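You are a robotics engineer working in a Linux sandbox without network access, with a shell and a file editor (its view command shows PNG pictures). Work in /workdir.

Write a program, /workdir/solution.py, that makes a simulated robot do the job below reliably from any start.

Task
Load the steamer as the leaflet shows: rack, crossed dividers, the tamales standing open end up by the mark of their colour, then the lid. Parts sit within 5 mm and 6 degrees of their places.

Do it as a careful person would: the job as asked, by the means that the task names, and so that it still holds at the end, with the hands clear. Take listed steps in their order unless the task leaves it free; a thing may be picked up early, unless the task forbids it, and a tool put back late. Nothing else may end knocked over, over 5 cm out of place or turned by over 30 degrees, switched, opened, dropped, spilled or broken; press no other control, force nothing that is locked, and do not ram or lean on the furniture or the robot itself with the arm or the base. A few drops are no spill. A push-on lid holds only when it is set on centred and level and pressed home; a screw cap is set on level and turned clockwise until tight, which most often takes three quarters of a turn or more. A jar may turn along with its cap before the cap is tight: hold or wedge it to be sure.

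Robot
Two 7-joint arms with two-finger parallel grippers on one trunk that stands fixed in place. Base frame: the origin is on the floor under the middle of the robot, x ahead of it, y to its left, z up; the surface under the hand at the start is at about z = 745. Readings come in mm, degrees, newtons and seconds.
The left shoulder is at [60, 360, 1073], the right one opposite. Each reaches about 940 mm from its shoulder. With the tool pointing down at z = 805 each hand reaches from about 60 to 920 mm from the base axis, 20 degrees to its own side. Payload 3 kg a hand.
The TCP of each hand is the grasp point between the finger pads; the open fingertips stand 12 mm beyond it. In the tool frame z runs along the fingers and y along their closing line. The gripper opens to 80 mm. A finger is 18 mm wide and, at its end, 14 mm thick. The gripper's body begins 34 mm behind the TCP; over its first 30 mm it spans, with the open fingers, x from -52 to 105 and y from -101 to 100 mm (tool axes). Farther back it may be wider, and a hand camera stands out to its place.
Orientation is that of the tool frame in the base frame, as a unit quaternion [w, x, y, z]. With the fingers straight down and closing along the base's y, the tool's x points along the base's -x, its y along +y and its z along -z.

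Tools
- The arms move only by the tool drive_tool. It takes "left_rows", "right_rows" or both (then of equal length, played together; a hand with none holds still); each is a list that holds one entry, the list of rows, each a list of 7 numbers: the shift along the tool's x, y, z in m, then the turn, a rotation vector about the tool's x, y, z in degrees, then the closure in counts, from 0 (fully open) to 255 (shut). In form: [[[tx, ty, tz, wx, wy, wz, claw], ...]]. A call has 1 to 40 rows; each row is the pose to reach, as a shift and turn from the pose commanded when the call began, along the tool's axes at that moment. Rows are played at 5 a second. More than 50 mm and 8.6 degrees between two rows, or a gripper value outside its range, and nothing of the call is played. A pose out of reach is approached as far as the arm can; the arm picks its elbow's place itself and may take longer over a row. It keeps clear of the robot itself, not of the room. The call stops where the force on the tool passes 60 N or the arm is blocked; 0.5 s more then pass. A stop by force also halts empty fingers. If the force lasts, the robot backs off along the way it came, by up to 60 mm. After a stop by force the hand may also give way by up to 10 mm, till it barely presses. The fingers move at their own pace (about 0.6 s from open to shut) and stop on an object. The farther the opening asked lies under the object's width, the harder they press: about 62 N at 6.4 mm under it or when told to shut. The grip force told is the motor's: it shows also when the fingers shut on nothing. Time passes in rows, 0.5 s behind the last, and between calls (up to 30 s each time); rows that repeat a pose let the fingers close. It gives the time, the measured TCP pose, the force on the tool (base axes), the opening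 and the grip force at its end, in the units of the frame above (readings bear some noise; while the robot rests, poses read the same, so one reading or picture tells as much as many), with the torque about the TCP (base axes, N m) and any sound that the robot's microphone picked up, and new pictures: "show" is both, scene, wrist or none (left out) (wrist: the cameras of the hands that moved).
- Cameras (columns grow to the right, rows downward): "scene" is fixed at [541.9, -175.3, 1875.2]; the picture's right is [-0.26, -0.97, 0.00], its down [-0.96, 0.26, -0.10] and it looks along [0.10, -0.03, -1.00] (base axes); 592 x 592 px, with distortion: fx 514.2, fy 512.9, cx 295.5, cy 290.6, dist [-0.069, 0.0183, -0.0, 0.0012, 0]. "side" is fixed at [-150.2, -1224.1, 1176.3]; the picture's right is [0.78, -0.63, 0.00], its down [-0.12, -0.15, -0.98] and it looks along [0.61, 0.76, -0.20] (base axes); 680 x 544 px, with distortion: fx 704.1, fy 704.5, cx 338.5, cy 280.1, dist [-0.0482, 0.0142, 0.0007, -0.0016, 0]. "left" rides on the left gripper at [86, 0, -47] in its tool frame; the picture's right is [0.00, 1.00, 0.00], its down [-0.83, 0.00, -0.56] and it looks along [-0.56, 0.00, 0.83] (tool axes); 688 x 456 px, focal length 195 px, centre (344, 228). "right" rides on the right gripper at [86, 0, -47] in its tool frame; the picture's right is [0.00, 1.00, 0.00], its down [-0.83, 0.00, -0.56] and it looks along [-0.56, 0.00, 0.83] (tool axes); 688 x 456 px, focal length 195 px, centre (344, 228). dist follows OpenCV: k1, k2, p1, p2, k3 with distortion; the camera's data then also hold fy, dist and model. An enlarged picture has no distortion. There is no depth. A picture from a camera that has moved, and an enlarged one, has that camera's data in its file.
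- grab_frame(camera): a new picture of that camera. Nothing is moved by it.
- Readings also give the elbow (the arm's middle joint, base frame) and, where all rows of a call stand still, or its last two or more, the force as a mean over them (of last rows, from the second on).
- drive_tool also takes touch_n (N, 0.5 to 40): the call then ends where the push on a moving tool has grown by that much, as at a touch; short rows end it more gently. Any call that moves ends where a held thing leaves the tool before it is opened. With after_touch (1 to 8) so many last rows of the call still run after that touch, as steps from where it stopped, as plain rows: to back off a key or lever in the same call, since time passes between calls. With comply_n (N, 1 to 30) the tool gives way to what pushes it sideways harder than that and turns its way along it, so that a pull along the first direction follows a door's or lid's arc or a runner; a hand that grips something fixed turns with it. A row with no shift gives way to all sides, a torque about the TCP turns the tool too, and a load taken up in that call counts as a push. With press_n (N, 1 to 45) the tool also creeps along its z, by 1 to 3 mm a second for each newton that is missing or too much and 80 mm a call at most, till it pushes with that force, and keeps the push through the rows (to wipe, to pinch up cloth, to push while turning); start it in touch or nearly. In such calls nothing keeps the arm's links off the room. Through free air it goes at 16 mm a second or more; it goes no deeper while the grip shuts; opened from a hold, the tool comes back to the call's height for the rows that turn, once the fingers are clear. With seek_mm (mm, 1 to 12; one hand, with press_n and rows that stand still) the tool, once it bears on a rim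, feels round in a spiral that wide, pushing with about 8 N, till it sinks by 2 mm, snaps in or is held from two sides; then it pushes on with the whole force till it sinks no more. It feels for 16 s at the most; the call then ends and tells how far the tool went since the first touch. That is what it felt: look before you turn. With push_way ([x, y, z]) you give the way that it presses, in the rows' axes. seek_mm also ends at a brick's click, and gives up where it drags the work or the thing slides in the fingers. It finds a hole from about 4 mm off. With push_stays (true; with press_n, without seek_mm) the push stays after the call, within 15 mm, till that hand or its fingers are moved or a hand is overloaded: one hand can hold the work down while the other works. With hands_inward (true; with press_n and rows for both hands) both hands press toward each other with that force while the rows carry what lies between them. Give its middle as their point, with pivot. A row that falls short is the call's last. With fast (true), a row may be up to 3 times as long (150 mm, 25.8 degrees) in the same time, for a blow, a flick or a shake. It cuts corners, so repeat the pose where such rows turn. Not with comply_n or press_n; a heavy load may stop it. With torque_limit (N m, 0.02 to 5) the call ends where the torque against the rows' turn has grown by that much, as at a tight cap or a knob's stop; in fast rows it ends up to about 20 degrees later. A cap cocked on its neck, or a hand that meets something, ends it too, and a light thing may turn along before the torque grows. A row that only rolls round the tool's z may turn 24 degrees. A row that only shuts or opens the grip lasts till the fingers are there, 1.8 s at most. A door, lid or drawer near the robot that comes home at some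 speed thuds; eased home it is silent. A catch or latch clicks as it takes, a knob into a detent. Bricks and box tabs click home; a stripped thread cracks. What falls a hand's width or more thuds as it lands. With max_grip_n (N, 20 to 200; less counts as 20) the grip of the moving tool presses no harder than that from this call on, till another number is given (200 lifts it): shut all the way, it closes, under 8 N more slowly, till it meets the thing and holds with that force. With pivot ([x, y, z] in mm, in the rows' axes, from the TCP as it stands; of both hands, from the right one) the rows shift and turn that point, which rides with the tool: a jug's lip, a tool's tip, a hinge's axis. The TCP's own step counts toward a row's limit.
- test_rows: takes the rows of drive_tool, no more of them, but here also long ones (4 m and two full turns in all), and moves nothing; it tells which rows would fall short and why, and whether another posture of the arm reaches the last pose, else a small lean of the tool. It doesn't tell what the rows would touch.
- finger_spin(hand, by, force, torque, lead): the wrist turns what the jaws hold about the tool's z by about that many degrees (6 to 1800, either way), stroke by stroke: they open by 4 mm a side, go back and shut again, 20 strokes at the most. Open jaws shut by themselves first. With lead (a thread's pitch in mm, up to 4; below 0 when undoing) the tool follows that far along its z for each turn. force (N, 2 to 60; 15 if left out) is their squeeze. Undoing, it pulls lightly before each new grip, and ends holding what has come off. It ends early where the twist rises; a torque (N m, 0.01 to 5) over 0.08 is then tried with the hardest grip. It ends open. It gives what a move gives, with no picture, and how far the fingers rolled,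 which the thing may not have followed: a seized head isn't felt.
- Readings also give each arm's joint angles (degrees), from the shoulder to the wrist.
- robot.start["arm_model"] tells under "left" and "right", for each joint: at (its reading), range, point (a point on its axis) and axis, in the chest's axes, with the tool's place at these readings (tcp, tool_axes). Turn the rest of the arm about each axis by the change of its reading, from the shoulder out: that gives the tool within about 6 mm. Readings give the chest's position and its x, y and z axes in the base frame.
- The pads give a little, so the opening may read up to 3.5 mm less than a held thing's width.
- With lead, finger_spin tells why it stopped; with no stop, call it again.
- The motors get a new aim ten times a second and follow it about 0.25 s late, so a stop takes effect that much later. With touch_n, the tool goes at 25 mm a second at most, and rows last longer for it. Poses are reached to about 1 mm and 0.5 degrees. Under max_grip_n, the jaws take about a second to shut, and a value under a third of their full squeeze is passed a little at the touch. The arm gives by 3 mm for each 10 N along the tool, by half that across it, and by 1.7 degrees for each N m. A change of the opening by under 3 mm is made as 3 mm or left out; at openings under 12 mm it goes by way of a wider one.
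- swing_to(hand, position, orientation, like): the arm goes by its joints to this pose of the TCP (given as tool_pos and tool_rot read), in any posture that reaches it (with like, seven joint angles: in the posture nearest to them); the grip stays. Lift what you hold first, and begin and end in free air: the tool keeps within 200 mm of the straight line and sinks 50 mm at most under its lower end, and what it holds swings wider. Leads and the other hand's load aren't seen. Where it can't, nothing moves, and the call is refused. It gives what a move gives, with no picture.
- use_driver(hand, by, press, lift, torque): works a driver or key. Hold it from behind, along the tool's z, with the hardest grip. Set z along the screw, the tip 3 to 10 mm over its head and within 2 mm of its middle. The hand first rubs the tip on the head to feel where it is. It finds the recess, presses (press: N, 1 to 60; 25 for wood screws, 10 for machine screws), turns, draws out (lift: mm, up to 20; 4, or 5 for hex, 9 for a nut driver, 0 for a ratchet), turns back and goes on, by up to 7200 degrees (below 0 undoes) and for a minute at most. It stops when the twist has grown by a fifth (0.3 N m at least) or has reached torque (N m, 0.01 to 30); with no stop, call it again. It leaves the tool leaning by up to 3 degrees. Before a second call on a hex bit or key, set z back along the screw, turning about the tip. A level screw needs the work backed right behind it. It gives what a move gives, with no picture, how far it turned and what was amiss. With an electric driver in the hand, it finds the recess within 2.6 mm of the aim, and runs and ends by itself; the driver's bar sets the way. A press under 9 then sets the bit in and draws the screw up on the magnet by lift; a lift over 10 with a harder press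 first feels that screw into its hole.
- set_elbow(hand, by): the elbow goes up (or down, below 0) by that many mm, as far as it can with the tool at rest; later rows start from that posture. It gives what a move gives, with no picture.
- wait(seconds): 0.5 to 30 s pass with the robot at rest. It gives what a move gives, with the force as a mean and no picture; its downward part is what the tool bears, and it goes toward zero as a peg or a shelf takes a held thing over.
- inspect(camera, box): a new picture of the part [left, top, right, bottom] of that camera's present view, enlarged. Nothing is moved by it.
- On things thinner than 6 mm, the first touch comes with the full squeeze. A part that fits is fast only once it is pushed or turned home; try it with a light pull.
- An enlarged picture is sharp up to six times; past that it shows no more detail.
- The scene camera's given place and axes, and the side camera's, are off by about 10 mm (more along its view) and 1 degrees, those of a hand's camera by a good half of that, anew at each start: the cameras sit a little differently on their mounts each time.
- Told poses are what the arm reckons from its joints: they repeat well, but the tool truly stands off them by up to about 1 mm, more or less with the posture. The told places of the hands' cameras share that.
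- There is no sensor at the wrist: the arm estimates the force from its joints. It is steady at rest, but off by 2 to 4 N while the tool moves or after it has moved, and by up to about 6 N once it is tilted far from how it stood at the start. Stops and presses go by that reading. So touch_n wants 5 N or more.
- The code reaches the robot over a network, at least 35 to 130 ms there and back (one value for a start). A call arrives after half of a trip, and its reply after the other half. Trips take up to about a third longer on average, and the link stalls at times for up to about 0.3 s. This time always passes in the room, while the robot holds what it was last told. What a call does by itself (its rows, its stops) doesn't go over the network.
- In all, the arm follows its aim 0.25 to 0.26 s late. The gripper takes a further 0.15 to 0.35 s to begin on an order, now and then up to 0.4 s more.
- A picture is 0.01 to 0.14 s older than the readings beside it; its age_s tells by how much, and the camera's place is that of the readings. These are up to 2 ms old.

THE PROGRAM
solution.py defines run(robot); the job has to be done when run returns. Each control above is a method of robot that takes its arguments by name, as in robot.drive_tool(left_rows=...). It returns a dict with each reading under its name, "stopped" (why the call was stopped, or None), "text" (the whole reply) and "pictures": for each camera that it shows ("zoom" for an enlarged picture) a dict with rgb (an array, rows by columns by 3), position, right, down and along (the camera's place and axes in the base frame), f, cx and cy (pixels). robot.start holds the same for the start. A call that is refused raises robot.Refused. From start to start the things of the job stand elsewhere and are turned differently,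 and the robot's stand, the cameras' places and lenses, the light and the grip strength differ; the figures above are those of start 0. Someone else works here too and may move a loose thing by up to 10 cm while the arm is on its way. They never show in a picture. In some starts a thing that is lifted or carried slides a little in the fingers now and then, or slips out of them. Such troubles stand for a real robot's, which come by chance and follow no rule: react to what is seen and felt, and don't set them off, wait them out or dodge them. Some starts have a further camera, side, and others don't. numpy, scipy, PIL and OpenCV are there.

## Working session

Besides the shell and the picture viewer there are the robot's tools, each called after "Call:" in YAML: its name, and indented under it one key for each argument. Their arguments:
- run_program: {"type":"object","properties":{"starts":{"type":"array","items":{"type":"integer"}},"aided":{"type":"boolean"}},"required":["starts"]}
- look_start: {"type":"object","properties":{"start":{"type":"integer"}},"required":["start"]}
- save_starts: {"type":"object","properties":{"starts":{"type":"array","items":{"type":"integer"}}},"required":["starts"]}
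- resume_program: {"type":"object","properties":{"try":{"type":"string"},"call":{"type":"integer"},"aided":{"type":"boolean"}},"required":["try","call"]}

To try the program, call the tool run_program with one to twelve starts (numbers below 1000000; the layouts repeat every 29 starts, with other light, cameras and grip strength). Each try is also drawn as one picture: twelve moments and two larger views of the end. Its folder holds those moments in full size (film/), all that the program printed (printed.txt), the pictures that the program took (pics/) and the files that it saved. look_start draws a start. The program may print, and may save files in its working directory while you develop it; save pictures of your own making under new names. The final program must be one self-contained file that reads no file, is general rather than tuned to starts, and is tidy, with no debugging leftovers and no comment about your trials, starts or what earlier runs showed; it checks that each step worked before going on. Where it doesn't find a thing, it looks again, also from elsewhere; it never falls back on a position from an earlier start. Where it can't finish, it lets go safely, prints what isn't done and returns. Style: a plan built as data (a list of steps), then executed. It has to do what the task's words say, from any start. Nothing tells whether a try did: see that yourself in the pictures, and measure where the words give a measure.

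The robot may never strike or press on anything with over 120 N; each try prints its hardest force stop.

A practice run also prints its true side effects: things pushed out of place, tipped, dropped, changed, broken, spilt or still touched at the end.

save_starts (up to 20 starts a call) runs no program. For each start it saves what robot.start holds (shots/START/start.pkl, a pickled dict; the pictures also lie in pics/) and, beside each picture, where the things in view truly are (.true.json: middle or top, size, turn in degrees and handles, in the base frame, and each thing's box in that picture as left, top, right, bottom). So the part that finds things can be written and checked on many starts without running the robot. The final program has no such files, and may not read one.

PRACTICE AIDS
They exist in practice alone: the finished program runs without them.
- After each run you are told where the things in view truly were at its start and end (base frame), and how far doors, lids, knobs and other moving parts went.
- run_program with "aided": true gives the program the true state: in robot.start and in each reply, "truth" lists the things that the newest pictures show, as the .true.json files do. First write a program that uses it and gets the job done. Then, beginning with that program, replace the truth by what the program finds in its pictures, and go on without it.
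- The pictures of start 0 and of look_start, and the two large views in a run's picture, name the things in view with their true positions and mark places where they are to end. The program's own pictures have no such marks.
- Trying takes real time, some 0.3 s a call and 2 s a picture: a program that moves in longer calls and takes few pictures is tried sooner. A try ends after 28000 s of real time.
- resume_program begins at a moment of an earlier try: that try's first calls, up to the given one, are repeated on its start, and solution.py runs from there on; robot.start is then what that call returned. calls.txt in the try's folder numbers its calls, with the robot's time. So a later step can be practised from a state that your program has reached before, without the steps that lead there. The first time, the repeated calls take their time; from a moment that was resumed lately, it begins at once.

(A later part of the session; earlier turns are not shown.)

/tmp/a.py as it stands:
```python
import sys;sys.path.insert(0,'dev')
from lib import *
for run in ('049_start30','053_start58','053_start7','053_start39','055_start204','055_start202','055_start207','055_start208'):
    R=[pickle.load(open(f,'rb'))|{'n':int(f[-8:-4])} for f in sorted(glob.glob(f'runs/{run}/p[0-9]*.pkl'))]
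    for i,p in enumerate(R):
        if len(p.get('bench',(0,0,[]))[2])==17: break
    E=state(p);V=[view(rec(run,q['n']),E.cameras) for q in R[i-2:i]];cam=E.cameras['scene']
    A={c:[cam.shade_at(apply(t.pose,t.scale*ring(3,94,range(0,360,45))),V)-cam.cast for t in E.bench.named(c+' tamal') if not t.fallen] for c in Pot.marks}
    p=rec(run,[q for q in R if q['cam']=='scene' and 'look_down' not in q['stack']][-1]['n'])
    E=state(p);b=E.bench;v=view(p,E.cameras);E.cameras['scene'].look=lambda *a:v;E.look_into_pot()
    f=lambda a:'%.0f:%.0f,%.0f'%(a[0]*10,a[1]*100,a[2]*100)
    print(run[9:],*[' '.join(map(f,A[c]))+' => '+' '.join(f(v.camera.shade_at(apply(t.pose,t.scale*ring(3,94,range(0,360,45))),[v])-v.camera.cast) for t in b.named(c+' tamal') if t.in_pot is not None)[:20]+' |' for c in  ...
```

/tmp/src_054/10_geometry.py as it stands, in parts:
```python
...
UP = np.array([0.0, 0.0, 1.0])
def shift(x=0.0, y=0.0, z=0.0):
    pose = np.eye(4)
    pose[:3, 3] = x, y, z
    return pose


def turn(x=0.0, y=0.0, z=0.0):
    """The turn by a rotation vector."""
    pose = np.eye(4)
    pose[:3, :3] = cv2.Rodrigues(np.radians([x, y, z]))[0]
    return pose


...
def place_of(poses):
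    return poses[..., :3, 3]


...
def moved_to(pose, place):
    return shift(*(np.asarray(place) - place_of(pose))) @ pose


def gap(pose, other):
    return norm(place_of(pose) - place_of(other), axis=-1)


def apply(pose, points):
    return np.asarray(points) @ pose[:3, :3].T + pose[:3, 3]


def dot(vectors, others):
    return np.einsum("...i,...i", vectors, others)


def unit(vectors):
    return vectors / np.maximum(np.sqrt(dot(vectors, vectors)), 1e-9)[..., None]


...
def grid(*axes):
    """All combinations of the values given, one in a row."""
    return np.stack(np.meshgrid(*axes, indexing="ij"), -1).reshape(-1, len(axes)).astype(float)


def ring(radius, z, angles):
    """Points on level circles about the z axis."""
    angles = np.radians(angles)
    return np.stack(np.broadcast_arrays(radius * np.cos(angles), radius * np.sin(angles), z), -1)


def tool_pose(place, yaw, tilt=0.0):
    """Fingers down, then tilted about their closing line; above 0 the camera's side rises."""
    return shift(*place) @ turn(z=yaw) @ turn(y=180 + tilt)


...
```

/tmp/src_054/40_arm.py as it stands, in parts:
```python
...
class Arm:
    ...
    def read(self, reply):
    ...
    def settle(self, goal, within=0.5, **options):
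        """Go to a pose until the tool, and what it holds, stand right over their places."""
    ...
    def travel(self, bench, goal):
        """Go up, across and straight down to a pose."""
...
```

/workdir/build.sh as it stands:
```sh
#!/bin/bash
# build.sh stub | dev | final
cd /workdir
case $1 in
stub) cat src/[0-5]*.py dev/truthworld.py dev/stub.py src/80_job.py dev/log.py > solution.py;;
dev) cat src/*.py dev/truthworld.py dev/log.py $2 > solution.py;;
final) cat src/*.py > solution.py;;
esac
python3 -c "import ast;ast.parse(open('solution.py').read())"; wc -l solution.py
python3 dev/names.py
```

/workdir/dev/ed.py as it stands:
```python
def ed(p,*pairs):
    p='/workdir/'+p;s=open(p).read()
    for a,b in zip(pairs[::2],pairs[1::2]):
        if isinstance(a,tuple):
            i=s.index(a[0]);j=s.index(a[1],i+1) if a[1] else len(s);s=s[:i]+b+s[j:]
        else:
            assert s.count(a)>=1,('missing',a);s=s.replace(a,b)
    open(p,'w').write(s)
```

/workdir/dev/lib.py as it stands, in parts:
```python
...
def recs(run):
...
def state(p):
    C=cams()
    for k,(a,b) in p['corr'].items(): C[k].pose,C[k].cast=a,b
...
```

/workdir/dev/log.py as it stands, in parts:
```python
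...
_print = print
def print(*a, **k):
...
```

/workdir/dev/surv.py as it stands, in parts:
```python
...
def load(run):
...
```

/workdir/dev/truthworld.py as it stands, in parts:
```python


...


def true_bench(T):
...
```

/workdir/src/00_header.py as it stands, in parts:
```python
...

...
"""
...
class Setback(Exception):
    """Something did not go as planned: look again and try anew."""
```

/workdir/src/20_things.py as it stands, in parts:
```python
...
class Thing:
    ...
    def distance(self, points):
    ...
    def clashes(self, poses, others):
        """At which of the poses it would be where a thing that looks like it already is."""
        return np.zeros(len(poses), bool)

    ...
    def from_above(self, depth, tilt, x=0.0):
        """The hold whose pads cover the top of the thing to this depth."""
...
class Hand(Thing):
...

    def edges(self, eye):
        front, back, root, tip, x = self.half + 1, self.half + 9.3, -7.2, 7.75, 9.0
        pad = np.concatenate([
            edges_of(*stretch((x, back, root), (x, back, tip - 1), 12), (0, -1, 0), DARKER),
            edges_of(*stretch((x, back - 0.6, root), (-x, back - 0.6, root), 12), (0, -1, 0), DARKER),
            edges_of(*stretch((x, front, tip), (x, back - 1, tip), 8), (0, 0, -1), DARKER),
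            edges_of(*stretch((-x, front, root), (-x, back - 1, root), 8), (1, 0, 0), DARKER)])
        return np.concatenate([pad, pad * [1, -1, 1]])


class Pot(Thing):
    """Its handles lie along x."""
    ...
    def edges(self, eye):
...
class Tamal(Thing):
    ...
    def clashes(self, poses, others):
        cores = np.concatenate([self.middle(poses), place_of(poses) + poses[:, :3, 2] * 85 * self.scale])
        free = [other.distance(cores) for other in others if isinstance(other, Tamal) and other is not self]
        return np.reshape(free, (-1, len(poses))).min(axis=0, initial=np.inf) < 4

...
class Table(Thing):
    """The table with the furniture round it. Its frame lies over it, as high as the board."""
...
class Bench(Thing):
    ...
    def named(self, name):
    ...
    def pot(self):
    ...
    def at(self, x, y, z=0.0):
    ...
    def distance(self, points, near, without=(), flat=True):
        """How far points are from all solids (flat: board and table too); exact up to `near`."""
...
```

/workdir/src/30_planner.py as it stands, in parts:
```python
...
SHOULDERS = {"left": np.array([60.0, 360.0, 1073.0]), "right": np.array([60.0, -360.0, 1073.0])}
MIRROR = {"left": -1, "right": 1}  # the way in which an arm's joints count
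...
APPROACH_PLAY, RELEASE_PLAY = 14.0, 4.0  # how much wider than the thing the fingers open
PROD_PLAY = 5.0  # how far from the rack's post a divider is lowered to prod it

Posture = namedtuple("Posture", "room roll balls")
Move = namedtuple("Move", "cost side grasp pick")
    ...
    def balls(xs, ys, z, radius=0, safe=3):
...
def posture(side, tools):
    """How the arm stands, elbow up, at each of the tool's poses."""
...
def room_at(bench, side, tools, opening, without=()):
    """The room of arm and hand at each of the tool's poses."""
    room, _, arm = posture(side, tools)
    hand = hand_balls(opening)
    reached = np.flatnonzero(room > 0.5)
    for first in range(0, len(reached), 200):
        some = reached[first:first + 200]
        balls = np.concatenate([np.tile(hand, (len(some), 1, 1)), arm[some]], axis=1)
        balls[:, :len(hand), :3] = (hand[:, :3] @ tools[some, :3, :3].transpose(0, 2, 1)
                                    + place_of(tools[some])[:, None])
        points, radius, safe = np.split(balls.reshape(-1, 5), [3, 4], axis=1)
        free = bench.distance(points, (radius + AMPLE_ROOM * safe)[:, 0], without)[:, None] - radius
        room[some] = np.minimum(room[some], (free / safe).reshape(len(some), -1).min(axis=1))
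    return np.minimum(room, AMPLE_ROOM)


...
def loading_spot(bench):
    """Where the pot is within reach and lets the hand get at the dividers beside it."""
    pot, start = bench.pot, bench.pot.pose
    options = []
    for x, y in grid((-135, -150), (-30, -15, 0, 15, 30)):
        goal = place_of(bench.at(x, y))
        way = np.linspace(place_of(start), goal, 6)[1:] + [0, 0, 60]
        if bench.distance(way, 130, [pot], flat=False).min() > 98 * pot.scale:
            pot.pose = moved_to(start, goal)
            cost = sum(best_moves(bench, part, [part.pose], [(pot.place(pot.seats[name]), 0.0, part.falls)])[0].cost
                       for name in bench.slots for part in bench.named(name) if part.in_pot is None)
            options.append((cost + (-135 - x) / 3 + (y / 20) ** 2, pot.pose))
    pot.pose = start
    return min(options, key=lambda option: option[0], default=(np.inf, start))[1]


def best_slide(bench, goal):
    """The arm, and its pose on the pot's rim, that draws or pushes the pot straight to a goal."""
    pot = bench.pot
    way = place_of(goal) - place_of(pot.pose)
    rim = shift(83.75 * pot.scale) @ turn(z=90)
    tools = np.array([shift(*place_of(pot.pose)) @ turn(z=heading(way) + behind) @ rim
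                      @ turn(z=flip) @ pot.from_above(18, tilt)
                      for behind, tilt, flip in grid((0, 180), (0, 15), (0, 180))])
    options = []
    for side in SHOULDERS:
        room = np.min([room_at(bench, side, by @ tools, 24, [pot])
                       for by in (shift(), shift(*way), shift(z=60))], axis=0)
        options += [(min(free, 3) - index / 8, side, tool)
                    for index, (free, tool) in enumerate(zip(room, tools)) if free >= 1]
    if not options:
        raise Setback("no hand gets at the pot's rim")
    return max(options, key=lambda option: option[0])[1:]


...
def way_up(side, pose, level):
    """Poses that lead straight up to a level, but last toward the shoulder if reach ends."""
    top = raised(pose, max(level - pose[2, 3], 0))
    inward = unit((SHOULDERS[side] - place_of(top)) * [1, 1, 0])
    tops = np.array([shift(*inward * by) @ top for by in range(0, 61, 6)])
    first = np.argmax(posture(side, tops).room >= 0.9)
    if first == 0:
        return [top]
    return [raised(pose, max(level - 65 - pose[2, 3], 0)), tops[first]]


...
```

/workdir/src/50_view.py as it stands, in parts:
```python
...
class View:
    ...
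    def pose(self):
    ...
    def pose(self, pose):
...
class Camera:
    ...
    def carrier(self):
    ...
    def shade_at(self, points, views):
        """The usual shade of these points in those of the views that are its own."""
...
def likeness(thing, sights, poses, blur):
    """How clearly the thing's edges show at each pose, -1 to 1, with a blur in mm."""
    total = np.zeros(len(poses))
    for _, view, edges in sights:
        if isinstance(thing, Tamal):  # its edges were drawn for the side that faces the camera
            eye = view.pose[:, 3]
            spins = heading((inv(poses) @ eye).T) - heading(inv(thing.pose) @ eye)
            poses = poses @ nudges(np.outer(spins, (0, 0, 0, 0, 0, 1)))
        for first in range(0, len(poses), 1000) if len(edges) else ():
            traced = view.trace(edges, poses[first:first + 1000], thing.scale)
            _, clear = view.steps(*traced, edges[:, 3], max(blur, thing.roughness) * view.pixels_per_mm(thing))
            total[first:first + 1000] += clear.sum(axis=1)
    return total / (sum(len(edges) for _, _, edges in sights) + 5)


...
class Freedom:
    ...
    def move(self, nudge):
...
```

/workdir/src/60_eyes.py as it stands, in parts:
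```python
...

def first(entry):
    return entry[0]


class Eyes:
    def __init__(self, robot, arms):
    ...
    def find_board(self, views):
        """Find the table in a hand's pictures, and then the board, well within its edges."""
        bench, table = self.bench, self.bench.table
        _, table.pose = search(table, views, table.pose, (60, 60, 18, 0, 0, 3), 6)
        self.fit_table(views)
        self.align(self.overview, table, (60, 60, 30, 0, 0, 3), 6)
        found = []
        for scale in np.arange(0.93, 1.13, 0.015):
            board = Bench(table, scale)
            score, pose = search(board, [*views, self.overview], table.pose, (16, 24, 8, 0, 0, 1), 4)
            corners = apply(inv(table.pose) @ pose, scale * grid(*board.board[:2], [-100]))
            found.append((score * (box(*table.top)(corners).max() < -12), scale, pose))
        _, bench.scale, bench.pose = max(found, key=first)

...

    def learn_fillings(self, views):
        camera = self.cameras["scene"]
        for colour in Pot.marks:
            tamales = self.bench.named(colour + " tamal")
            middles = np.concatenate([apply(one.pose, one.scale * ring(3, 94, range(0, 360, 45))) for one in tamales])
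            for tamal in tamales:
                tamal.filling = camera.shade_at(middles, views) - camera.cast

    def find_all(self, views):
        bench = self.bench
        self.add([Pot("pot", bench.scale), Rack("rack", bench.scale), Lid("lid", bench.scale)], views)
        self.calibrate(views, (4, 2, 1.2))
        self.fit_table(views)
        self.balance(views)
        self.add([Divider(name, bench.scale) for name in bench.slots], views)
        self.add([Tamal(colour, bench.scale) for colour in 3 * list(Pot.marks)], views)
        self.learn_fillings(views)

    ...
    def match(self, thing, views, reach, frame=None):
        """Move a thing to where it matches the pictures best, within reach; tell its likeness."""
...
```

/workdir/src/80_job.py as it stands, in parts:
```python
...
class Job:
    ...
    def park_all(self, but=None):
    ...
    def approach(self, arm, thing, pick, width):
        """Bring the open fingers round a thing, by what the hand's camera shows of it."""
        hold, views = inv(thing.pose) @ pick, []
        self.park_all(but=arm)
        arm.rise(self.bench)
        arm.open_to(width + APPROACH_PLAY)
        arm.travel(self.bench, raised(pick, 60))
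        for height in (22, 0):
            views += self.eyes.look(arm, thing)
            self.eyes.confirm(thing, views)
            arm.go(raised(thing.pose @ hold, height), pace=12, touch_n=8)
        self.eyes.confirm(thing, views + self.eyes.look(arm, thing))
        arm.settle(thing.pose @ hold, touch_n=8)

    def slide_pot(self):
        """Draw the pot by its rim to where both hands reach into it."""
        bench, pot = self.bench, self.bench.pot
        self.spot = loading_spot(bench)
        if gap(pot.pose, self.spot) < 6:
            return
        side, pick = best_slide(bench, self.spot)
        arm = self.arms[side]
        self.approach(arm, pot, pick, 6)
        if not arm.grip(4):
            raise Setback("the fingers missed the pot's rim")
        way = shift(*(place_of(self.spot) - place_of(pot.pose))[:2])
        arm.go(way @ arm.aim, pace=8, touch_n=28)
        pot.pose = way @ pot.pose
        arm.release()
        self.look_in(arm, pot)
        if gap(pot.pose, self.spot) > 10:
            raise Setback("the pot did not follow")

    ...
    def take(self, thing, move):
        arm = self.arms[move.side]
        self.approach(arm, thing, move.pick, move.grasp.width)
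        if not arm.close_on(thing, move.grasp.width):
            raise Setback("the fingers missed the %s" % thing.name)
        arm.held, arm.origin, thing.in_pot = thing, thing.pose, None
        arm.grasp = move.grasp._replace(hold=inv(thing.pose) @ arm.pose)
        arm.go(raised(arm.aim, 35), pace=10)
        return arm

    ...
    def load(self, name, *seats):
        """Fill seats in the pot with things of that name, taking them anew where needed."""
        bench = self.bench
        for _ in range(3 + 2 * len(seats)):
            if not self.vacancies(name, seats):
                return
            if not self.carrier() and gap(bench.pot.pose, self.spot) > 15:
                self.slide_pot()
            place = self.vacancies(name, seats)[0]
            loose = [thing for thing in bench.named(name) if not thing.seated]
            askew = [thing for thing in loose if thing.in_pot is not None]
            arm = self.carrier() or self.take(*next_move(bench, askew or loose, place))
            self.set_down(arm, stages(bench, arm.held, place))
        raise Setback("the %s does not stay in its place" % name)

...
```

```bash
cd /workdir && export OMP_NUM_THREADS=1 && sed -i "s/ and 'look_down' not in q\['stack'\]/ and ('049' in run or 'look_down' not in q['stack'])/" /tmp/a.py && python3 /tmp/a.py; tail -n +24 /tmp/surv.txt
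```

```text
30 -1:92,34 3:78,24 => -3:89,31 -1:91,29 | 3:28,128 -6:40,121 -1:35,140 =>  |
58 1:83,22 2:79,20 2:76,18 => 2:79,18 1:82,20 0:84 | 0:37,126 1:31,120 1:35,126 => -1:36,122 1:34,129 - |
7 0:72,40 -4:82,55 -1:73,40 => -2:75,40 0:70,37 -1: | -3:24,135 0:20,126 1:18,123 => -1:20,125 -1:19,122  |
39 1:71,21 3:64,17 => -0:71,20 | -0:33,103 3:26,95 1:30,100 =>  |
204 -2:83,50 3:62,32 2:18,128 =>  | -2:27,150 -7:32,140 -4:25,123 =>  |
202 -1:72,36 2:56,24 => -0:69,30 0:65,28 | -6:33,124 2:18,104 -1:27,120 =>  |
207 0:78,35 -0:74,36 1:69,29 => -1:77,34 0:75,31 -1: | -0:27,134 1:23,127 0:26,132 => -0:25,133 -1:25,130  |
208 -0:64,27 -0:65,28 1:59,24 => -1:67,25 -1:67,26 -2 | -0:22,108 -0:21,103 -0:23,106 => -2:24,109 -1:22,108  |
start204 81s 0.28-0.47 0.07rp pink e2 l59/61 s0.40
start205 18s 0.35-0.51 0.11rp
start206 18s 0.35-0.49 0.12rp
start207 18s 0.35-0.49 0.11rp
```

```bash
cd /workdir && export OMP_NUM_THREADS=1 && pkill -f surv.py; cat > /tmp/e.py <<'E'
import sys;sys.path.insert(0,'dev')
from ed import ed
ed('src/60_eyes.py',('    def learn_fillings','    def find_all'),'''    def learn_fillings(self, views):
        """Take the shade of each filling from the tamal that has the least light, as in the pot."""
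        camera = self.cameras["scene"]
        for colour in Pot.marks:
            tamales = self.bench.named(colour + " tamal")
            shades = [camera.shade_at(apply(one.pose, one.scale * ring(3, 94, range(0, 360, 45))), views)
                      for one in tamales if not one.fallen]
            for tamal in tamales if shades else ():
                tamal.filling = min(shades, key=first) - camera.cast

''')
ed('src/20_things.py',('        cores = np.concatenate([self.middle','    def edges(self, eye):\n        eye = eye @'),'''        cores = np.concatenate([place_of(poses) + poses[:, :3, 2] * self.scale * z for z in (52, 70, 88)])
        free = [other.distance(cores) for other in others
                if other is not self and (isinstance(other, Tamal) or self.in_pot is not None)]
        return np.reshape(free, (-1, len(poses))).min(axis=0, initial=np.inf) < 7

''','"""At which of the poses it would be where a thing that looks like it already is."""','"""At which of the poses it would be where another thing already is."""')
ed('src/30_planner.py','grid((-135, -150), (-30','grid((-135, -150, -165), (-30',
'''            pot.pose = moved_to(start, goal)
''','''            pot.pose = moved_to(start, place_of(bench.at(x + SLIDE_PLAY, y)))
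''','(y / 20) ** 2, pot.pose))','(y / 20) ** 2, moved_to(start, goal)))',
'''to prod it
''','''to prod it
SLIDE_PLAY = 5.0  # how far from its spot the pot may stay
''',
'pot.from_above(18, tilt)','pot.from_above(14, tilt)',
'straight to a goal."""','straight to a goal, if any."""',
'''    if not options:
        raise Setback("no hand gets at the pot's rim")
    return max(options, key=lambda option: option[0])[1:]''','''    return max(options, key=first, default=(0, None, None))[1:]''',
'key=lambda option: option[0]','key=first',
'''    for first in range(0, len(reached), 200):
        some = reached[first:first + 200]''','''    for begin in range(0, len(reached), 200):
        some = reached[begin:begin + 200]''',
'''    first = np.argmax(posture(side, tops).room >= 0.9)
    if first == 0:''','''    reached = np.argmax(posture(side, tops).room >= 0.9)
    if reached == 0:''','tops[first]','tops[reached]')
ed('src/50_view.py','for first in range','for begin in range','[first:first + 1000]','[begin:begin + 1000]')
ed('src/60_eyes.py','''def first(entry):
    return entry[0]


''','')
ed('src/00_header.py','''try anew."""
''','''try anew."""


def first(entry):
    return entry[0]
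''')
ed('src/80_job.py','''        """Bring the open fingers round a thing, by what the hand's camera shows of it."""''','''        """Bring the open fingers round a thing, by what the hand's camera shows; give the hold."""''',
'''        arm.settle(thing.pose @ hold, touch_n=8)
''','''        arm.settle(thing.pose @ hold, touch_n=8)
        return hold
''',
'''        if gap(pot.pose, self.spot) < 6:
            return
        side, pick = best_slide(bench, self.spot)
''','''        side, pick = best_slide(bench, self.spot)
        if not side or gap(pot.pose, self.spot) < SLIDE_PLAY:
            self.spot = pot.pose
            return
''',
'        self.approach(arm, thing, move.pick, move.grasp.width)','        hold = self.approach(arm, thing, move.pick, move.grasp.width)',
'''        arm.grasp = move.grasp._replace(hold=inv(thing.pose) @ arm.pose)
''','''        x, _, z = place_of(inv(thing.pose @ hold) @ arm.pose)  # along y the fingers centre it
        arm.grasp = move.grasp._replace(hold=hold @ shift(x, 0, z))
''',
'''            if not self.carrier() and gap(bench.pot.pose, self.spot) > 15:
''','''            in_the_way = self.attempt and name in bench.slots
            if not self.carrier() and (in_the_way or gap(bench.pot.pose, self.spot) > 15):
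''')
E
python3 /tmp/e.py; ./build.sh dev
```

```text
1838 solution.py
```

Call:
run_program:
  starts: [202,204,210,213]
  aided: true

```text
start 202: the program ran to its end; ended at 1282 s after 836 calls; force stops 0; side effects: none; picture: runs/056_start202/film.png
truly, at the start (base frame, mm): steamer pot middle [735.0, -138.0, 822.0], turned -97.0 degrees; steamer rack middle [839.0, 110.0, 773.0], turned -97.0 degrees; lower divider middle [820.0, -12.0, 793.0], turned -7.0 degrees; upper divider middle [789.0, -277.0, 793.0], turned -7.0 degrees; green tamal middle [594.0, -518.0, 789.0], turned 178.0 degrees; green tamal middle [590.0, -300.0, 798.0], turned -97.0 degrees; green tamal middle [704.0, 114.0, 798.0], turned -97.0 degrees; red tamal middle [647.0, -375.0, 798.0], turned -97.0 degrees; red tamal middle [697.0, 47.0, 798.0], turned -97.0 degrees; red tamal middle [647.0, 189.0, 798.0], turned -97.0 degrees; pink tamal middle [655.0, -308.0, 798.0], turned -97.0 degrees; pink tamal middle [794.0, 269.0, 774.0], turned -68.0 degrees; pink tamal middle [639.0, 121.0, 798.0], turned -97.0 degrees; yellow tamal middle [671.0, -536.0, 789.0], turned -135.0 degrees; yellow tamal middle [582.0, -368.0, 798.0], turned -97.0 degrees; yellow tamal middle [631.0, 54.0, 798.0], turned -97.0 degrees
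truly, at the end (base frame, mm): steamer pot middle [668.0, -156.0, 822.0], turned -94.0 degrees; steamer rack middle [668.0, -156.0, 776.0], turned -81.0 degrees; lower divider middle [667.0, -156.0, 823.0], turned -94.0 degrees; upper divider middle [668.0, -157.0, 823.0], turned 176.0 degrees; green tamal middle [728.0, -182.0, 828.0], turned -116.0 degrees; green tamal middle [683.0, -218.0, 828.0], turned -81.0 degrees; green tamal middle [693.0, -184.0, 828.0], turned 98.0 degrees; red tamal middle [728.0, -142.0, 828.0], turned -90.0 degrees; red tamal middle [694.0, -97.0, 828.0], turned -50.0 degrees; red tamal middle [695.0, -132.0, 828.0], turned 0.0 degrees; pink tamal middle [652.0, -96.0, 828.0], turned 99.0 degrees; pink tamal middle [639.0, -132.0, 828.0], turned 111.0 degrees; pink tamal middle [607.0, -133.0, 828.0], turned -64.0 degrees; yellow tamal middle [639.0, -179.0, 828.0], turned 83.0 degrees; yellow tamal middle [606.0, -174.0, 828.0], turned 38.0 degrees; yellow tamal middle [646.0, -213.0, 828.0], turned -31.0 degrees
  ! 590 left travel bring set_down [-3.7 -3.8 -2.7] ['the left forearm leant on something, up to 16 N', 'stopped in row 8 (left hand): the arm was blocked ']
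stand each pink tamal by its mark: the left hand met something
The steamer is loaded.

start 204: the program ran to its end; ended at 1184 s after 791 calls; force stops 0; side effects: none; picture: runs/056_start204/film.png
truly, at the start (base frame, mm): steamer pot middle [741.0, -203.0, 832.0], turned 88.0 degrees; steamer rack middle [887.0, 56.0, 783.0], turned -95.0 degrees; lower divider middle [871.0, -67.0, 803.0], turned -5.0 degrees; upper divider middle [848.0, -333.0, 803.0], turned -5.0 degrees; green tamal middle [664.0, -525.0, 808.0], turned 92.0 degrees; green tamal middle [649.0, -362.0, 808.0], turned -95.0 degrees; green tamal middle [752.0, 55.0, 808.0], turned -95.0 degrees; red tamal middle [709.0, -435.0, 808.0], turned -95.0 degrees; red tamal middle [746.0, -12.0, 808.0], turned -95.0 degrees; red tamal middle [692.0, 129.0, 808.0], turned -95.0 degrees; pink tamal middle [715.0, -368.0, 808.0], turned -95.0 degrees; pink tamal middle [764.0, 219.0, 784.0], turned -67.0 degrees; pink tamal middle [686.0, 61.0, 808.0], turned -95.0 degrees; yellow tamal middle [715.0, -586.0, 799.0], turned -64.0 degrees; yellow tamal middle [643.0, -430.0, 808.0], turned -95.0 degrees; yellow tamal middle [680.0, -6.0, 808.0], turned -95.0 degrees
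truly, at the end (base frame, mm): steamer pot middle [723.0, -218.0, 832.0], turned 88.0 degrees; steamer rack middle [722.0, -216.0, 786.0], turned -117.0 degrees; lower divider middle [723.0, -218.0, 833.0], turned -92.0 degrees; upper divider middle [722.0, -219.0, 833.0], turned -2.0 degrees; green tamal middle [703.0, -157.0, 838.0], turned 110.0 degrees; green tamal middle [663.0, -194.0, 838.0], turned 143.0 degrees; green tamal middle [699.0, -190.0, 838.0], turned 92.0 degrees; red tamal middle [662.0, -235.0, 838.0], turned -87.0 degrees; red tamal middle [699.0, -277.0, 838.0], turned 172.0 degrees; red tamal middle [695.0, -243.0, 838.0], turned 3.0 degrees; pink tamal middle [740.0, -278.0, 838.0], turned -78.0 degrees; pink tamal middle [748.0, -245.0, 838.0], turned -127.0 degrees; pink tamal middle [783.0, -241.0, 838.0], turned 172.0 degrees; yellow tamal middle [748.0, -192.0, 838.0], turned 64.0 degrees; yellow tamal middle [744.0, -158.0, 838.0], turned -77.0 degrees; yellow tamal middle [783.0, -201.0, 838.0], turned 92.0 degrees
stand each pink tamal by its mark: the pink tamal does not go down
The steamer is loaded.

start 210: the program ran to its end; ended at 1022 s after 715 calls; force stops 0; side effects: none; picture: runs/056_start210/film.png
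truly, at the start (base frame, mm): steamer pot middle [773.0, -39.0, 828.0], turned -90.0 degrees; steamer rack middle [852.0, 235.0, 776.0], turned -90.0 degrees; lower divider middle [847.0, 104.0, 798.0], turned 0.0 degrees; upper divider middle [849.0, -182.0, 798.0], turned 0.0 degrees; green tamal middle [672.0, -401.0, 803.0], turned 136.0 degrees; green tamal middle [642.0, -229.0, 803.0], turned -90.0 degrees; green tamal middle [709.0, 221.0, 803.0], turned -90.0 degrees; red tamal middle [712.0, -301.0, 803.0], turned -90.0 degrees; red tamal middle [710.0, 150.0, 803.0], turned -90.0 degrees; red tamal middle [639.0, 293.0, 803.0], turned -90.0 degrees; pink tamal middle [711.0, -229.0, 803.0], turned -90.0 degrees; pink tamal middle [707.0, 333.0, 803.0], turned -178.0 degrees; pink tamal middle [640.0, 221.0, 803.0], turned -90.0 degrees; yellow tamal middle [766.0, -425.0, 803.0], turned -106.0 degrees; yellow tamal middle [642.0, -301.0, 803.0], turned -90.0 degrees; yellow tamal middle [640.0, 149.0, 803.0], turned -90.0 degrees
truly, at the end (base frame, mm): steamer pot middle [704.0, -54.0, 828.0], turned -89.0 degrees; steamer rack middle [702.0, -51.0, 780.0], turned 176.0 degrees; lower divider middle [704.0, -53.0, 830.0], turned -89.0 degrees; upper divider middle [705.0, -54.0, 830.0], turned 1.0 degrees; green tamal middle [727.0, -118.0, 835.0], turned -134.0 degrees; green tamal middle [769.0, -73.0, 835.0], turned -127.0 degrees; green tamal middle [732.0, -81.0, 835.0], turned -89.0 degrees; red tamal middle [724.0, 12.0, 835.0], turned -5.0 degrees; red tamal middle [768.0, -31.0, 835.0], turned -110.0 degrees; red tamal middle [733.0, -26.0, 835.0], turned 140.0 degrees; pink tamal middle [681.0, 11.0, 835.0], turned 154.0 degrees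; pink tamal middle [674.0, -28.0, 835.0], turned 144.0 degrees; pink tamal middle [639.0, -34.0, 835.0], turned 71.0 degrees; yellow tamal middle [677.0, -81.0, 835.0], turned -54.0 degrees; yellow tamal middle [684.0, -116.0, 835.0], turned -48.0 degrees; yellow tamal middle [638.0, -78.0, 835.0], turned -51.0 degrees
The steamer is loaded.

start 213: the program ran to its end; ended at 1663 s after 1037 calls; force stops 0; side effects: none; picture: runs/056_start213/film.png
truly, at the start (base frame, mm): steamer pot middle [765.0, -79.0, 841.0], turned -93.0 degrees; steamer rack middle [856.0, 188.0, 790.0], turned -93.0 degrees; lower divider middle [845.0, 59.0, 812.0], turned -3.0 degrees; upper divider middle [832.0, -220.0, 812.0], turned -3.0 degrees; green tamal middle [643.0, -448.0, 816.0], turned 117.0 degrees; green tamal middle [625.0, -260.0, 816.0], turned -93.0 degrees; green tamal middle [715.0, 182.0, 816.0], turned -93.0 degrees; red tamal middle [691.0, -334.0, 816.0], turned -93.0 degrees; red tamal middle [712.0, 111.0, 816.0], turned -93.0 degrees; red tamal middle [649.0, 256.0, 816.0], turned -93.0 degrees; pink tamal middle [694.0, -263.0, 816.0], turned -93.0 degrees; pink tamal middle [765.0, 340.0, 804.0], turned 9.0 degrees; pink tamal middle [646.0, 185.0, 816.0], turned -93.0 degrees; yellow tamal middle [718.0, -484.0, 807.0], turned -141.0 degrees; yellow tamal middle [622.0, -331.0, 816.0], turned -93.0 degrees; yellow tamal middle [643.0, 114.0, 816.0], turned -93.0 degrees
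truly, at the end (base frame, mm): steamer pot middle [697.0, -88.0, 841.0], turned -92.0 degrees; steamer rack middle [699.0, -89.0, 794.0], turned -86.0 degrees; lower divider middle [697.0, -89.0, 843.0], turned -92.0 degrees; upper divider middle [698.0, -89.0, 843.0], turned -2.0 degrees; green tamal middle [762.0, -111.0, 848.0], turned 94.0 degrees; green tamal middle [716.0, -153.0, 848.0], turned -179.0 degrees; green tamal middle [723.0, -116.0, 848.0], turned -95.0 degrees; red tamal middle [721.0, -25.0, 848.0], turned -6.0 degrees; red tamal middle [762.0, -69.0, 848.0], turned -107.0 degrees; red tamal middle [726.0, -62.0, 848.0], turned -123.0 degrees; pink tamal middle [635.0, -64.0, 848.0], turned 125.0 degrees; pink tamal middle [669.0, -62.0, 848.0], turned -169.0 degrees; pink tamal middle [678.0, -25.0, 848.0], turned -178.0 degrees; yellow tamal middle [635.0, -107.0, 848.0], turned 155.0 degrees; yellow tamal middle [675.0, -149.0, 848.0], turned -25.0 degrees; yellow tamal middle [670.0, -115.0, 848.0], turned -157.0 degrees
put in the rack: the rack has moved
  ! 650 left look_in set_down [-0.4 -0.1 -1.1] ['the left forearm leant on something, up to 19 N', 'stopped in row 4 (left hand): the arm was blocked;']
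stand each pink tamal by its mark: the left hand met something
stand each yellow tamal by its mark: no grasp brings the yellow tamal to its place
The steamer is loaded.
```

```bash
cd /workdir; f(){ awk -v a=$2 -v b=$3 '$1+0>=a && $1+0<=b && !/inspect|pinch|wedge/' runs/$1/log.txt | sed -E 's/ F \[[^]]*\]//;s/ +/ /g' | cut -c1-170; }; f 056_start202 586 593; echo; f 056_start213 634 653; grep -E "^==" runs/056_start213/log.txt | tail -10 | cut -c12- | paste -sd,; cat dev/room.py | head -30
```

```text
587 916.9 l take [798.1 154.3 802. ] w 30.6 4.3 q [ 22 53 -5 84 -65 32 -73]
588 931.1 l rise travel bring [798.4 154.5 938.9] w 30.6 4.3 q [ 20 38 0 90 -58 39 -85]
589 935.5 l travel bring set_down [769.1 64.5 980.4] w 30.6 4.3 q [-15 52 43 76 18 56 -93]
590 937.7 l travel bring set_down [768.9 62.5 868.8] w 30.6 3.6 q [-13 62 41 75 17 50 -99] the left forearm leant on something, up to 16 N stopped in row 8 (left hand): t
591 939.6 l rise travel park [769.4 63.4 981. ] w 30.6 3.9 q [-15 52 43 76 18 56 -93] the left forearm leant on something, up to 10 N
592 941.2 l travel park park_all [ 699.4 62.7 1000.4] w 30.6 4.0 q [-24 40 50 97 24 49 -96]
593 942.9 l lift_elbow travel park [ 699.5 62. 1001.1] w 30.6 3.9 q [ 7 30 10 94 52 60 -110]

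638 998.9 l take [764.2 332.6 839.6] w 31.8 3.5 q [ -9 57 33 78 -76 84 -46]
639 1017.9 l rise travel bring [765.1 332.6 993.5] w 31.8 4.0 q [-12 44 37 79 -71 91 -55]
640 1023.7 l travel bring set_down [824.1 239.2 963. ] w 31.8 3.5 q [-13 55 40 60 -35 74 60]
641 1025.8 l travel bring set_down [824. 238.8 838.4] w 31.8 3.3 q [-12 64 37 62 -39 64 62]
644 1027.5 l settle bring set_down [823.9 239.3 825.8] w 31.8 2.5 q [-12 65 36 63 -40 61 63]
647 1028.7 l settle bring set_down [823.9 239.2 825.9] w 31.8 3.6 q [-12 65 36 63 -40 61 63]
648 1031.3 l lower bring set_down [823.4 238.9 786.1] w 31.8 3.2 q [-11 68 34 62 -40 59 63]
649 1032.2 l release set_down [823.2 239. 784.8] w 37.8 0.0 q [-11 68 34 62 -40 58 63]
650 1033.7 l look_in set_down [823.7 238.2 814.6] w 37.8 0.0 q [-12 66 36 63 -40 61 63] the left forearm leant on something, up to 19 N stopped in row 4 (left hand): the 
651 1034.9 l release withdraw look_again [823.5 238.3 814. ] w 42.0 0.0 q [-12 66 36 63 -40 61 63]
652 1037.0 l rise travel park [823.1 238.4 955.7] w 42.0 0.1 q [-14 55 40 62 -36 72 61]
653 1038.9 l travel park park_all [738.8 200.7 992.3] w 42.0 0.2 q [-22 38 47 88 -32 65 68]
 red tamal left lean 5, pink tamal right lean 5, pink tamal left lean 50, pink tamal left lean 5, pink tamal left lean 44, pink tamal left lean 5, yellow tamal right lean 0, yellow tamal right lean 10, yellow tamal right lean 0, lid right lean 0
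import json,pickle,glob,numpy as np,cv2
from scipy.optimize import least_squares
from scipy.spatial.transform import Rotation as Rot
def proj(p,X,c=np.zeros(6)):
    M=Rot.from_rotvec(c[3:],degrees=True).as_matrix()@np.stack([p['right'],p['down'],p['along']],1)
    d=(np.array(X,float)-p['position']-c[:3])@M
    x,y=d[...,0]/d[...,2],d[...,1]/d[...,2]
    k=p.get('dist',[0]*5); r=x*x+y*y; s=1+k[0]*r+k[1]*r*r
    return np.stack([p['cx']+p['f']*(x*s+2*k[2]*x*y+k[3]*(r+2*x*x)),p['cy']+p.get('fy',p['f'])*(y*s+k[2]*(r+2*y*y)+2*k[3]*x*y)],-1)
a=np.linspace(0,2*np.pi,40);ring=np.stack([np.cos(a),np.sin(a),0*a],1)
ims=[]
for s in range(29):
    d=pickle.load(open(f'shots/{s}/start.pkl','rb'));p=d['pictures']['scene']
    T={}
    for f in sorted(glob.glob(f'shots/{s}/pics/*.true.json')):
        for t in json.load(open(f))['things']: T[(t['name'],tuple(t['centre']))]=t
    D=[t for t in T.values() if 'divider' in t['name']]
    lo,up=[np.array(t['centre']) for t in sorted(D,key=lambda t:t['name'])]
    O=(lo+up)/2;O[2]=D[0]['foot_top_z'][0];v=(lo-up);sep=np.linalg.norm(v);v/=sep;u=np.cross(v,[0,0,1]);B=np.stack([u,v,[0,0,1]],1)
    k=D[0]['size'][0]/162
    pts=[];bx=[]
    for t in json.load(open(f'shots/{s}/pics/000_scene.true.json'))['things']:
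        if 'box' not in t: continue
        c=np.array(t['centre']);c[2]=t['foot_top_z'][0]
        if 'rack' in t['name']: pts.append(c+ring*75*k+[0,0,25*k]);bx.append(t['box'])
        elif 'tamal' in t['name'] and t['tilt']<2: pts.append(np.concatenate([c+ring*r*k+[0,0,z*k] for r,z in((15,18),(16.3,41),(15.7,62),(11.5,97))]));bx.append(t['box'])
    def res(c):
        return np.concatenate([np.r_[proj(p,P,c).min(0),proj(p,P,c).max(0)]-b for P,b in zip(pts,bx)]+[c[:3]/8,c[3:]/.7])
    c=least_squares(res,np.zeros(6),loss='soft_l1').x
    gx,gy=np.meshgrid(np.arange(400,-450,-1.),np.arange(650,-550,-1.),indexing='ij')
```

```bash
cd /workdir && export OMP_NUM_THREADS=1 && cat > dev/fk.py <<'E'
from lib import *
import re
AM=pickle.load(open('/workdir/shots/0/start.pkl','rb'))['arm_model']
def fk(side,q):
    J=AM[side]['joints'] if isinstance(AM[side],dict) and 'joints' in AM[side] else AM[side];T=shift(0,0,1073.1);P=[];A=[]
    for j,a in zip(J,q):
        P.append(apply(T,j['point']));A.append(T[:3,:3]@j['axis']);T=T@shift(*j['point'])@turn(*np.array(j['axis'])*(a-j['at']))@shift(*-np.array(j['point']))
    tool=shift(*AM[side]['tcp']);tool[:3,:3]=np.array(AM[side]['tool_axes']).T
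    return np.array(P),np.array(A),T@tool
def lines(run):
    for l in open(f'/workdir/runs/{run}/log.txt'):
        m=re.match(r'(\d+) ([\d.]+) ([lr]) ([a-z_ ]*)\[([^]]*)\].* q \[([^]]*)\](.*)',l)
        if m: yield int(m[1]),{'l':'left','r':'right'}[m[3]],m[4],np.array(m[5].split(),float),np.array(m[6].split(),float),m[7]
def bench_of(run):
    for p in recs(run):
        if len(p.get('bench',(0,0,[]))[2])==17: return state(p).bench
if __name__=='__main__':
  for run in sys.argv[1:]:
    b=bench_of(run);rows=[]
    for n,side,st,pos,q,x in lines(run):
        if side!='left': continue
        P,A,tool=fk(side,q);B=apply(inv(b.pose),P);balls=posture(side,tool[None]).balls[0];sh=SHOULDERS[side];line=unit(P[5]-sh);out=P[3]-sh-line*dot(P[3]-sh,line);top=unit(UP-line*line[2])*norm(out)
        rows.append((n,st.split()[0],459-B[3,1],459-B[5,1],np.sign((out-top)[1])*norm(out-top),(459-apply(inv(b.pose),balls[:,:3])[:,1]-balls[:,3]).round(),B[3,0],(inv(b.pose)[:3,:3]@A[5])[1],'leant' in x))
    print(run)
    for r in sorted(sorted(rows,key=lambda r:min(r[2]+(50 if r[6]<-400 else 0),r[3])-1000*r[-1])[:7]): print('%d %s elbow %.0f wrist %.0f dev %.0f'%r[:5],r[5],'ex %.0f ax %.1f'%r[6:8],'LEANT'*r[8])
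E
python3 -c "
import pickle;a=pickle.load(open('shots/0/start.pkl','rb'))['arm_model']['left'];print(str(a)[:300])"; python3 dev/fk.py 056_start202 056_start213 056_start204 055_start208
```

```text
{'at': [22.13, -14.68, 7.91, 122.14, 1.95, 72.39, 29.19], 'range': [[-164.0, 164.0], [-99.0, 99.0], [-164.0, 164.0], [6.0, 174.0], [-164.0, 164.0], [-33.0, 179.0], [-209.0, 119.0]], 'point': [[60.0, 360.0, 0.0], [60.0, 360.0, 0.0], [-14.2, 390.2, 305.7], [54.8, 349.9, 326.4], [394.8, 156.8, 289.0], Traceback (most recent call last):
  File "/workdir/dev/fk.py", line 22, in <module>
    P,A,tool=fk(side,q);B=apply(inv(b.pose),P);balls=posture(side,tool[None]).balls[0];sh=SHOULDERS[side];line=unit(P[5]-sh);out=P[3]-sh-line*dot(P[3]-sh,line);top=unit(UP-line*line[2])*norm(out)
             ~~^^^^^^^^
  File "/workdir/dev/fk.py", line 7, in fk
    P.append(apply(T,j['point']));A.append(T[:3,:3]@j['axis']);T=T@shift(*j['point'])@turn(*np.array(j['axis'])*(a-j['at']))@shift(*-np.array(j['point']))
                     ~^^^^^^^^^
TypeError: string indices must be integers, not 'str'
```

```bash
cd /workdir && export OMP_NUM_THREADS=1 && python3 - <<'E'
import sys;sys.path.insert(0,'dev')
from ed import ed
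ed('dev/fk.py',"J=AM[side]['joints'] if isinstance(AM[side],dict) and 'joints' in AM[side] else AM[side]","J=[{k:AM[side][k][i] for k in('at','point','axis')} for i in range(7)]")
E
python3 dev/fk.py 056_start202 056_start213 056_start204 055_start208
```

```text
056_start202
4 travel elbow -40 wrist -54 dev 233 [-67.   1.  35.  -7.  23.] ex -1055 ax 1.0 
81 travel elbow 13 wrist -40 dev 162 [-68.   0.  34.  -7.  23.] ex -1049 ax 0.9 
590 travel elbow -9 wrist 113 dev 89 [ 72. 126. 118.  45.  31.] ex -490 ax 0.7 LEANT
591 rise elbow -9 wrist 105 dev 83 [ 64. 121. 113.  37.  23.] ex -512 ax 0.7 LEANT
664 travel elbow -124 wrist -74 dev 341 [-66.   3.  36.  -6.  24.] ex -1049 ax 0.9 
665 lift_elbow elbow -18 wrist -51 dev 212 [-70.  -3.  33.  -5.  26.] ex -1056 ax 0.9 
666 park elbow -18 wrist -51 dev 212 [-70.  -3.  33.  -5.  26.] ex -1056 ax 0.9 
056_start213
4 travel elbow -52 wrist -34 dev 243 [-45.  26.  53.   4.  27.] ex -1050 ax 1.0 
5 lift_elbow elbow 13 wrist -17 dev 155 [-45.  26.  53.   3.  27.] ex -1047 ax 0.9 
6 park elbow 13 wrist -17 dev 155 [-45.  26.  53.   3.  27.] ex -1047 ax 0.9 
650 look_in elbow 22 wrist 112 dev 62 [ 78. 163. 152.  53.  39.] ex -481 ax 0.9 LEANT
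825 travel elbow -94 wrist -43 dev 298 [-42.  29.  55.   4.  27.] ex -1047 ax 1.0 
826 lift_elbow elbow 1 wrist -18 dev 174 [-43.  28.  55.   4.  27.] ex -1053 ax 0.9 
827 park elbow 1 wrist -18 dev 174 [-43.  28.  55.   4.  27.] ex -1053 ax 0.9 
056_start204
7 travel elbow -74 wrist -112 dev 172 [-137.  -68.  -37.  -81.  -54.] ex -1098 ax 0.9 
8 lift_elbow elbow -30 wrist -104 dev 118 [-139.  -71.  -38.  -80.  -51.] ex -1092 ax 0.9 
549 travel elbow -207 wrist -147 dev 344 [-138.  -69.  -38.  -81.  -54.] ex -1091 ax 0.9 
550 lift_elbow elbow -99 wrist -122 dev 212 [-140.  -71.  -38.  -80.  -52.] ex -1102 ax 1.0 
581 travel elbow -99 wrist -119 dev 209 [-138.  -69.  -37.  -81.  -53.] ex -1102 ax 1.0 
582 lift_elbow elbow -47 wrist -106 dev 140 [-138.  -70.  -38.  -80.  -52.] ex -1096 ax 0.9 
583 park elbow -47 wrist -106 dev 140 [-138.  -69.  -37.  -80.  -52.] ex -1096 ax 0.9 
055_start208
4 travel elbow -82 wrist -97 dev 217 [-115.  -46.  -14.  -56.  -28.] ex -1109 ax 1.0 
5 lift_elbow elbow -30 wrist -84 dev 149 [-114.  -45.  -13.  -56.  -28.] ex -1105 ax 0.9 
6 park elbow -30 wrist -84 dev 149 [-114.  -45.  -13.  -56.  -28.] ex -1105 ax 0.9 
23 travel elbow -14 wrist -81 dev 133 [-114.  -46.  -13.  -55.  -26.] ex -1106 ax 0.9 
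82 travel elbow -99 wrist -98 dev 238 [-111.  -41.  -10.  -56.  -29.] ex -1111 ax 1.0 
83 lift_elbow elbow -31 wrist -86 dev 157 [-114.  -46.  -13.  -54.  -26.] ex -1109 ax 0.9 
84 park elbow -35 wrist -83 dev 157 [-111.  -42.  -11.  -55.  -28.] ex -1109 ax 0.9 
```

```bash
cd /workdir && export OMP_NUM_THREADS=1 && cat > dev/fk2.py <<'E'
from fk import *
fr=Table.solids[0]
for run in sys.argv[1:]:
    b=bench_of(run);prev={};L=[];C=[]
    for n,side,st,pos,q,x in lines(run):
        P,A,tool=fk(side,q);sh=SHOULDERS[side];line=unit(P[5]-sh);out=P[3]-sh-line*dot(P[3]-sh,line);top=unit(UP-line*line[2])*norm(out);dev=-MIRROR[side]*np.sign((out-top)[1])*norm(out-top)
        if st.startswith('lift_elbow') and pos[0]>450: L.append('%.0f>%.0f'%(prev[side],dev))
        prev[side]=dev
        if side=='left':
            ax=A[4]*np.sign(dot(A[4],P[5]-P[3]));real=(fr(apply(inv(b.pose),P[5]-np.outer((0,200,250,300),ax)))-(56,62,64,66));m=posture(side,tool[None]).balls[0]
            C.append((real.min(),n,real.argmin(),(fr(apply(inv(b.pose),m[:,:3]))-m[:,3]).min(),dev,'leant' in x))
    print(run,*L[:22]);o=[];seen=[]
    for c in sorted(C,key=lambda c:c[0]-100*c[-1]):
        if all(abs(c[1]-s)>6 for s in seen) and len(seen)<4: seen.append(c[1]);o.append('%.0f@%d b%d model %.0f dev %.0f'%c[:5]+' LEANT'*c[5])
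    print('   ',' | '.join(o))
E
python3 dev/fk2.py 056_start202 056_start213 056_start204 055_start208 055_start207 049_start30
```

```text
056_start202 -138>-38 126>36 105>17 229>48
    -24@590 b1 model 48 dev 89 LEANT | -23@532 b1 model 15 dev 35 | -18@539 b1 model 22 dev 37 | -17@524 b1 model 24 dev 39
056_start213 86>33 82>36 132>49
    -14@650 b1 model 54 dev 62 LEANT | -25@750 b1 model 58 dev 132 | -13@641 b1 model 54 dev 61 | 12@92 b2 model 57 dev 35
056_start204 87>32 95>32
    -1@483 b0 model 9 dev 33 | 2@490 b0 model 11 dev 31 | 27@498 b1 model 96 dev 87 | 30@507 b1 model 54 dev 20
055_start208 -134>-37 171>26
    32@695 b1 model 53 dev 27 | 33@681 b1 model 51 dev 23 | 35@688 b1 model 52 dev 23 | 37@702 b1 model 55 dev 26
055_start207 84>46 -83>-37 107>43 86>36 103>35
    6@562 b0 model 25 dev 67 | 10@570 b0 model 29 dev 68 | 12@543 b0 model 31 dev 69 | 13@550 b1 model 33 dev 69
049_start30 84>41 134>31
    2@586 b1 model 59 dev 134 | 2@528 b1 model 51 dev 44 | 3@536 b1 model 57 dev 53 | 8@567 b1 model 43 dev 55
```

```bash
cd /workdir && cat > dev/x1.py <<'E'

def _run(robot):
    job = Job(robot)
    seen = {(t['name'], tuple(t['centre'])): t for t in robot.start['truth']}
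    job.bench = job.eyes.bench = b = true_bench(list(seen.values()))
    for side, arm in job.arms.items():
        job.park_all(but=arm); m = -MIRROR[side]
        for x, y, yaw, tilt in ((-130, 200, 0, 0), (-50, 150, 60, -40), (-190, 180, -70, 15)):
            arm.travel(b, tool_pose(place_of(b.at(x, m * y, 260)), m * yaw, tilt))
            for i in range(4):
                r = robot.last; q = np.array(r[side + '_joint angles']); t0 = r['time_s']
                sh = SHOULDERS[side]; line = unit(posture(side, arm.pose[None]).balls[0, 0, :3] - sh); dev = dot(arm.elbow - sh, unit(np.cross(UP, line))) * m
                if i in (0, 3): _print(side[0], q.round().astype(int), end=' ')
                _print('q3 %.0f dev %.0f off %.1f t%.1f' % (q[2], dev, gap(arm.pose, arm.aim), t0), end=' | ')
                a = np.clip(1.25 * (q[2] + 15), -20, 20); X, Y, Z, W = Rotation.from_matrix(arm.aim[:3, :3]).as_quat()
                if i < 3: arm.read(robot.swing_to(hand=side, position=place_of(arm.aim).tolist(), orientation=[W, X, Y, Z], like=(q + a * np.array([1, 0, -1, 0, 0, 0, 0])).tolist()))
            _print()
E
./build.sh dev dev/x1.py
```

```text
1855 solution.py
```

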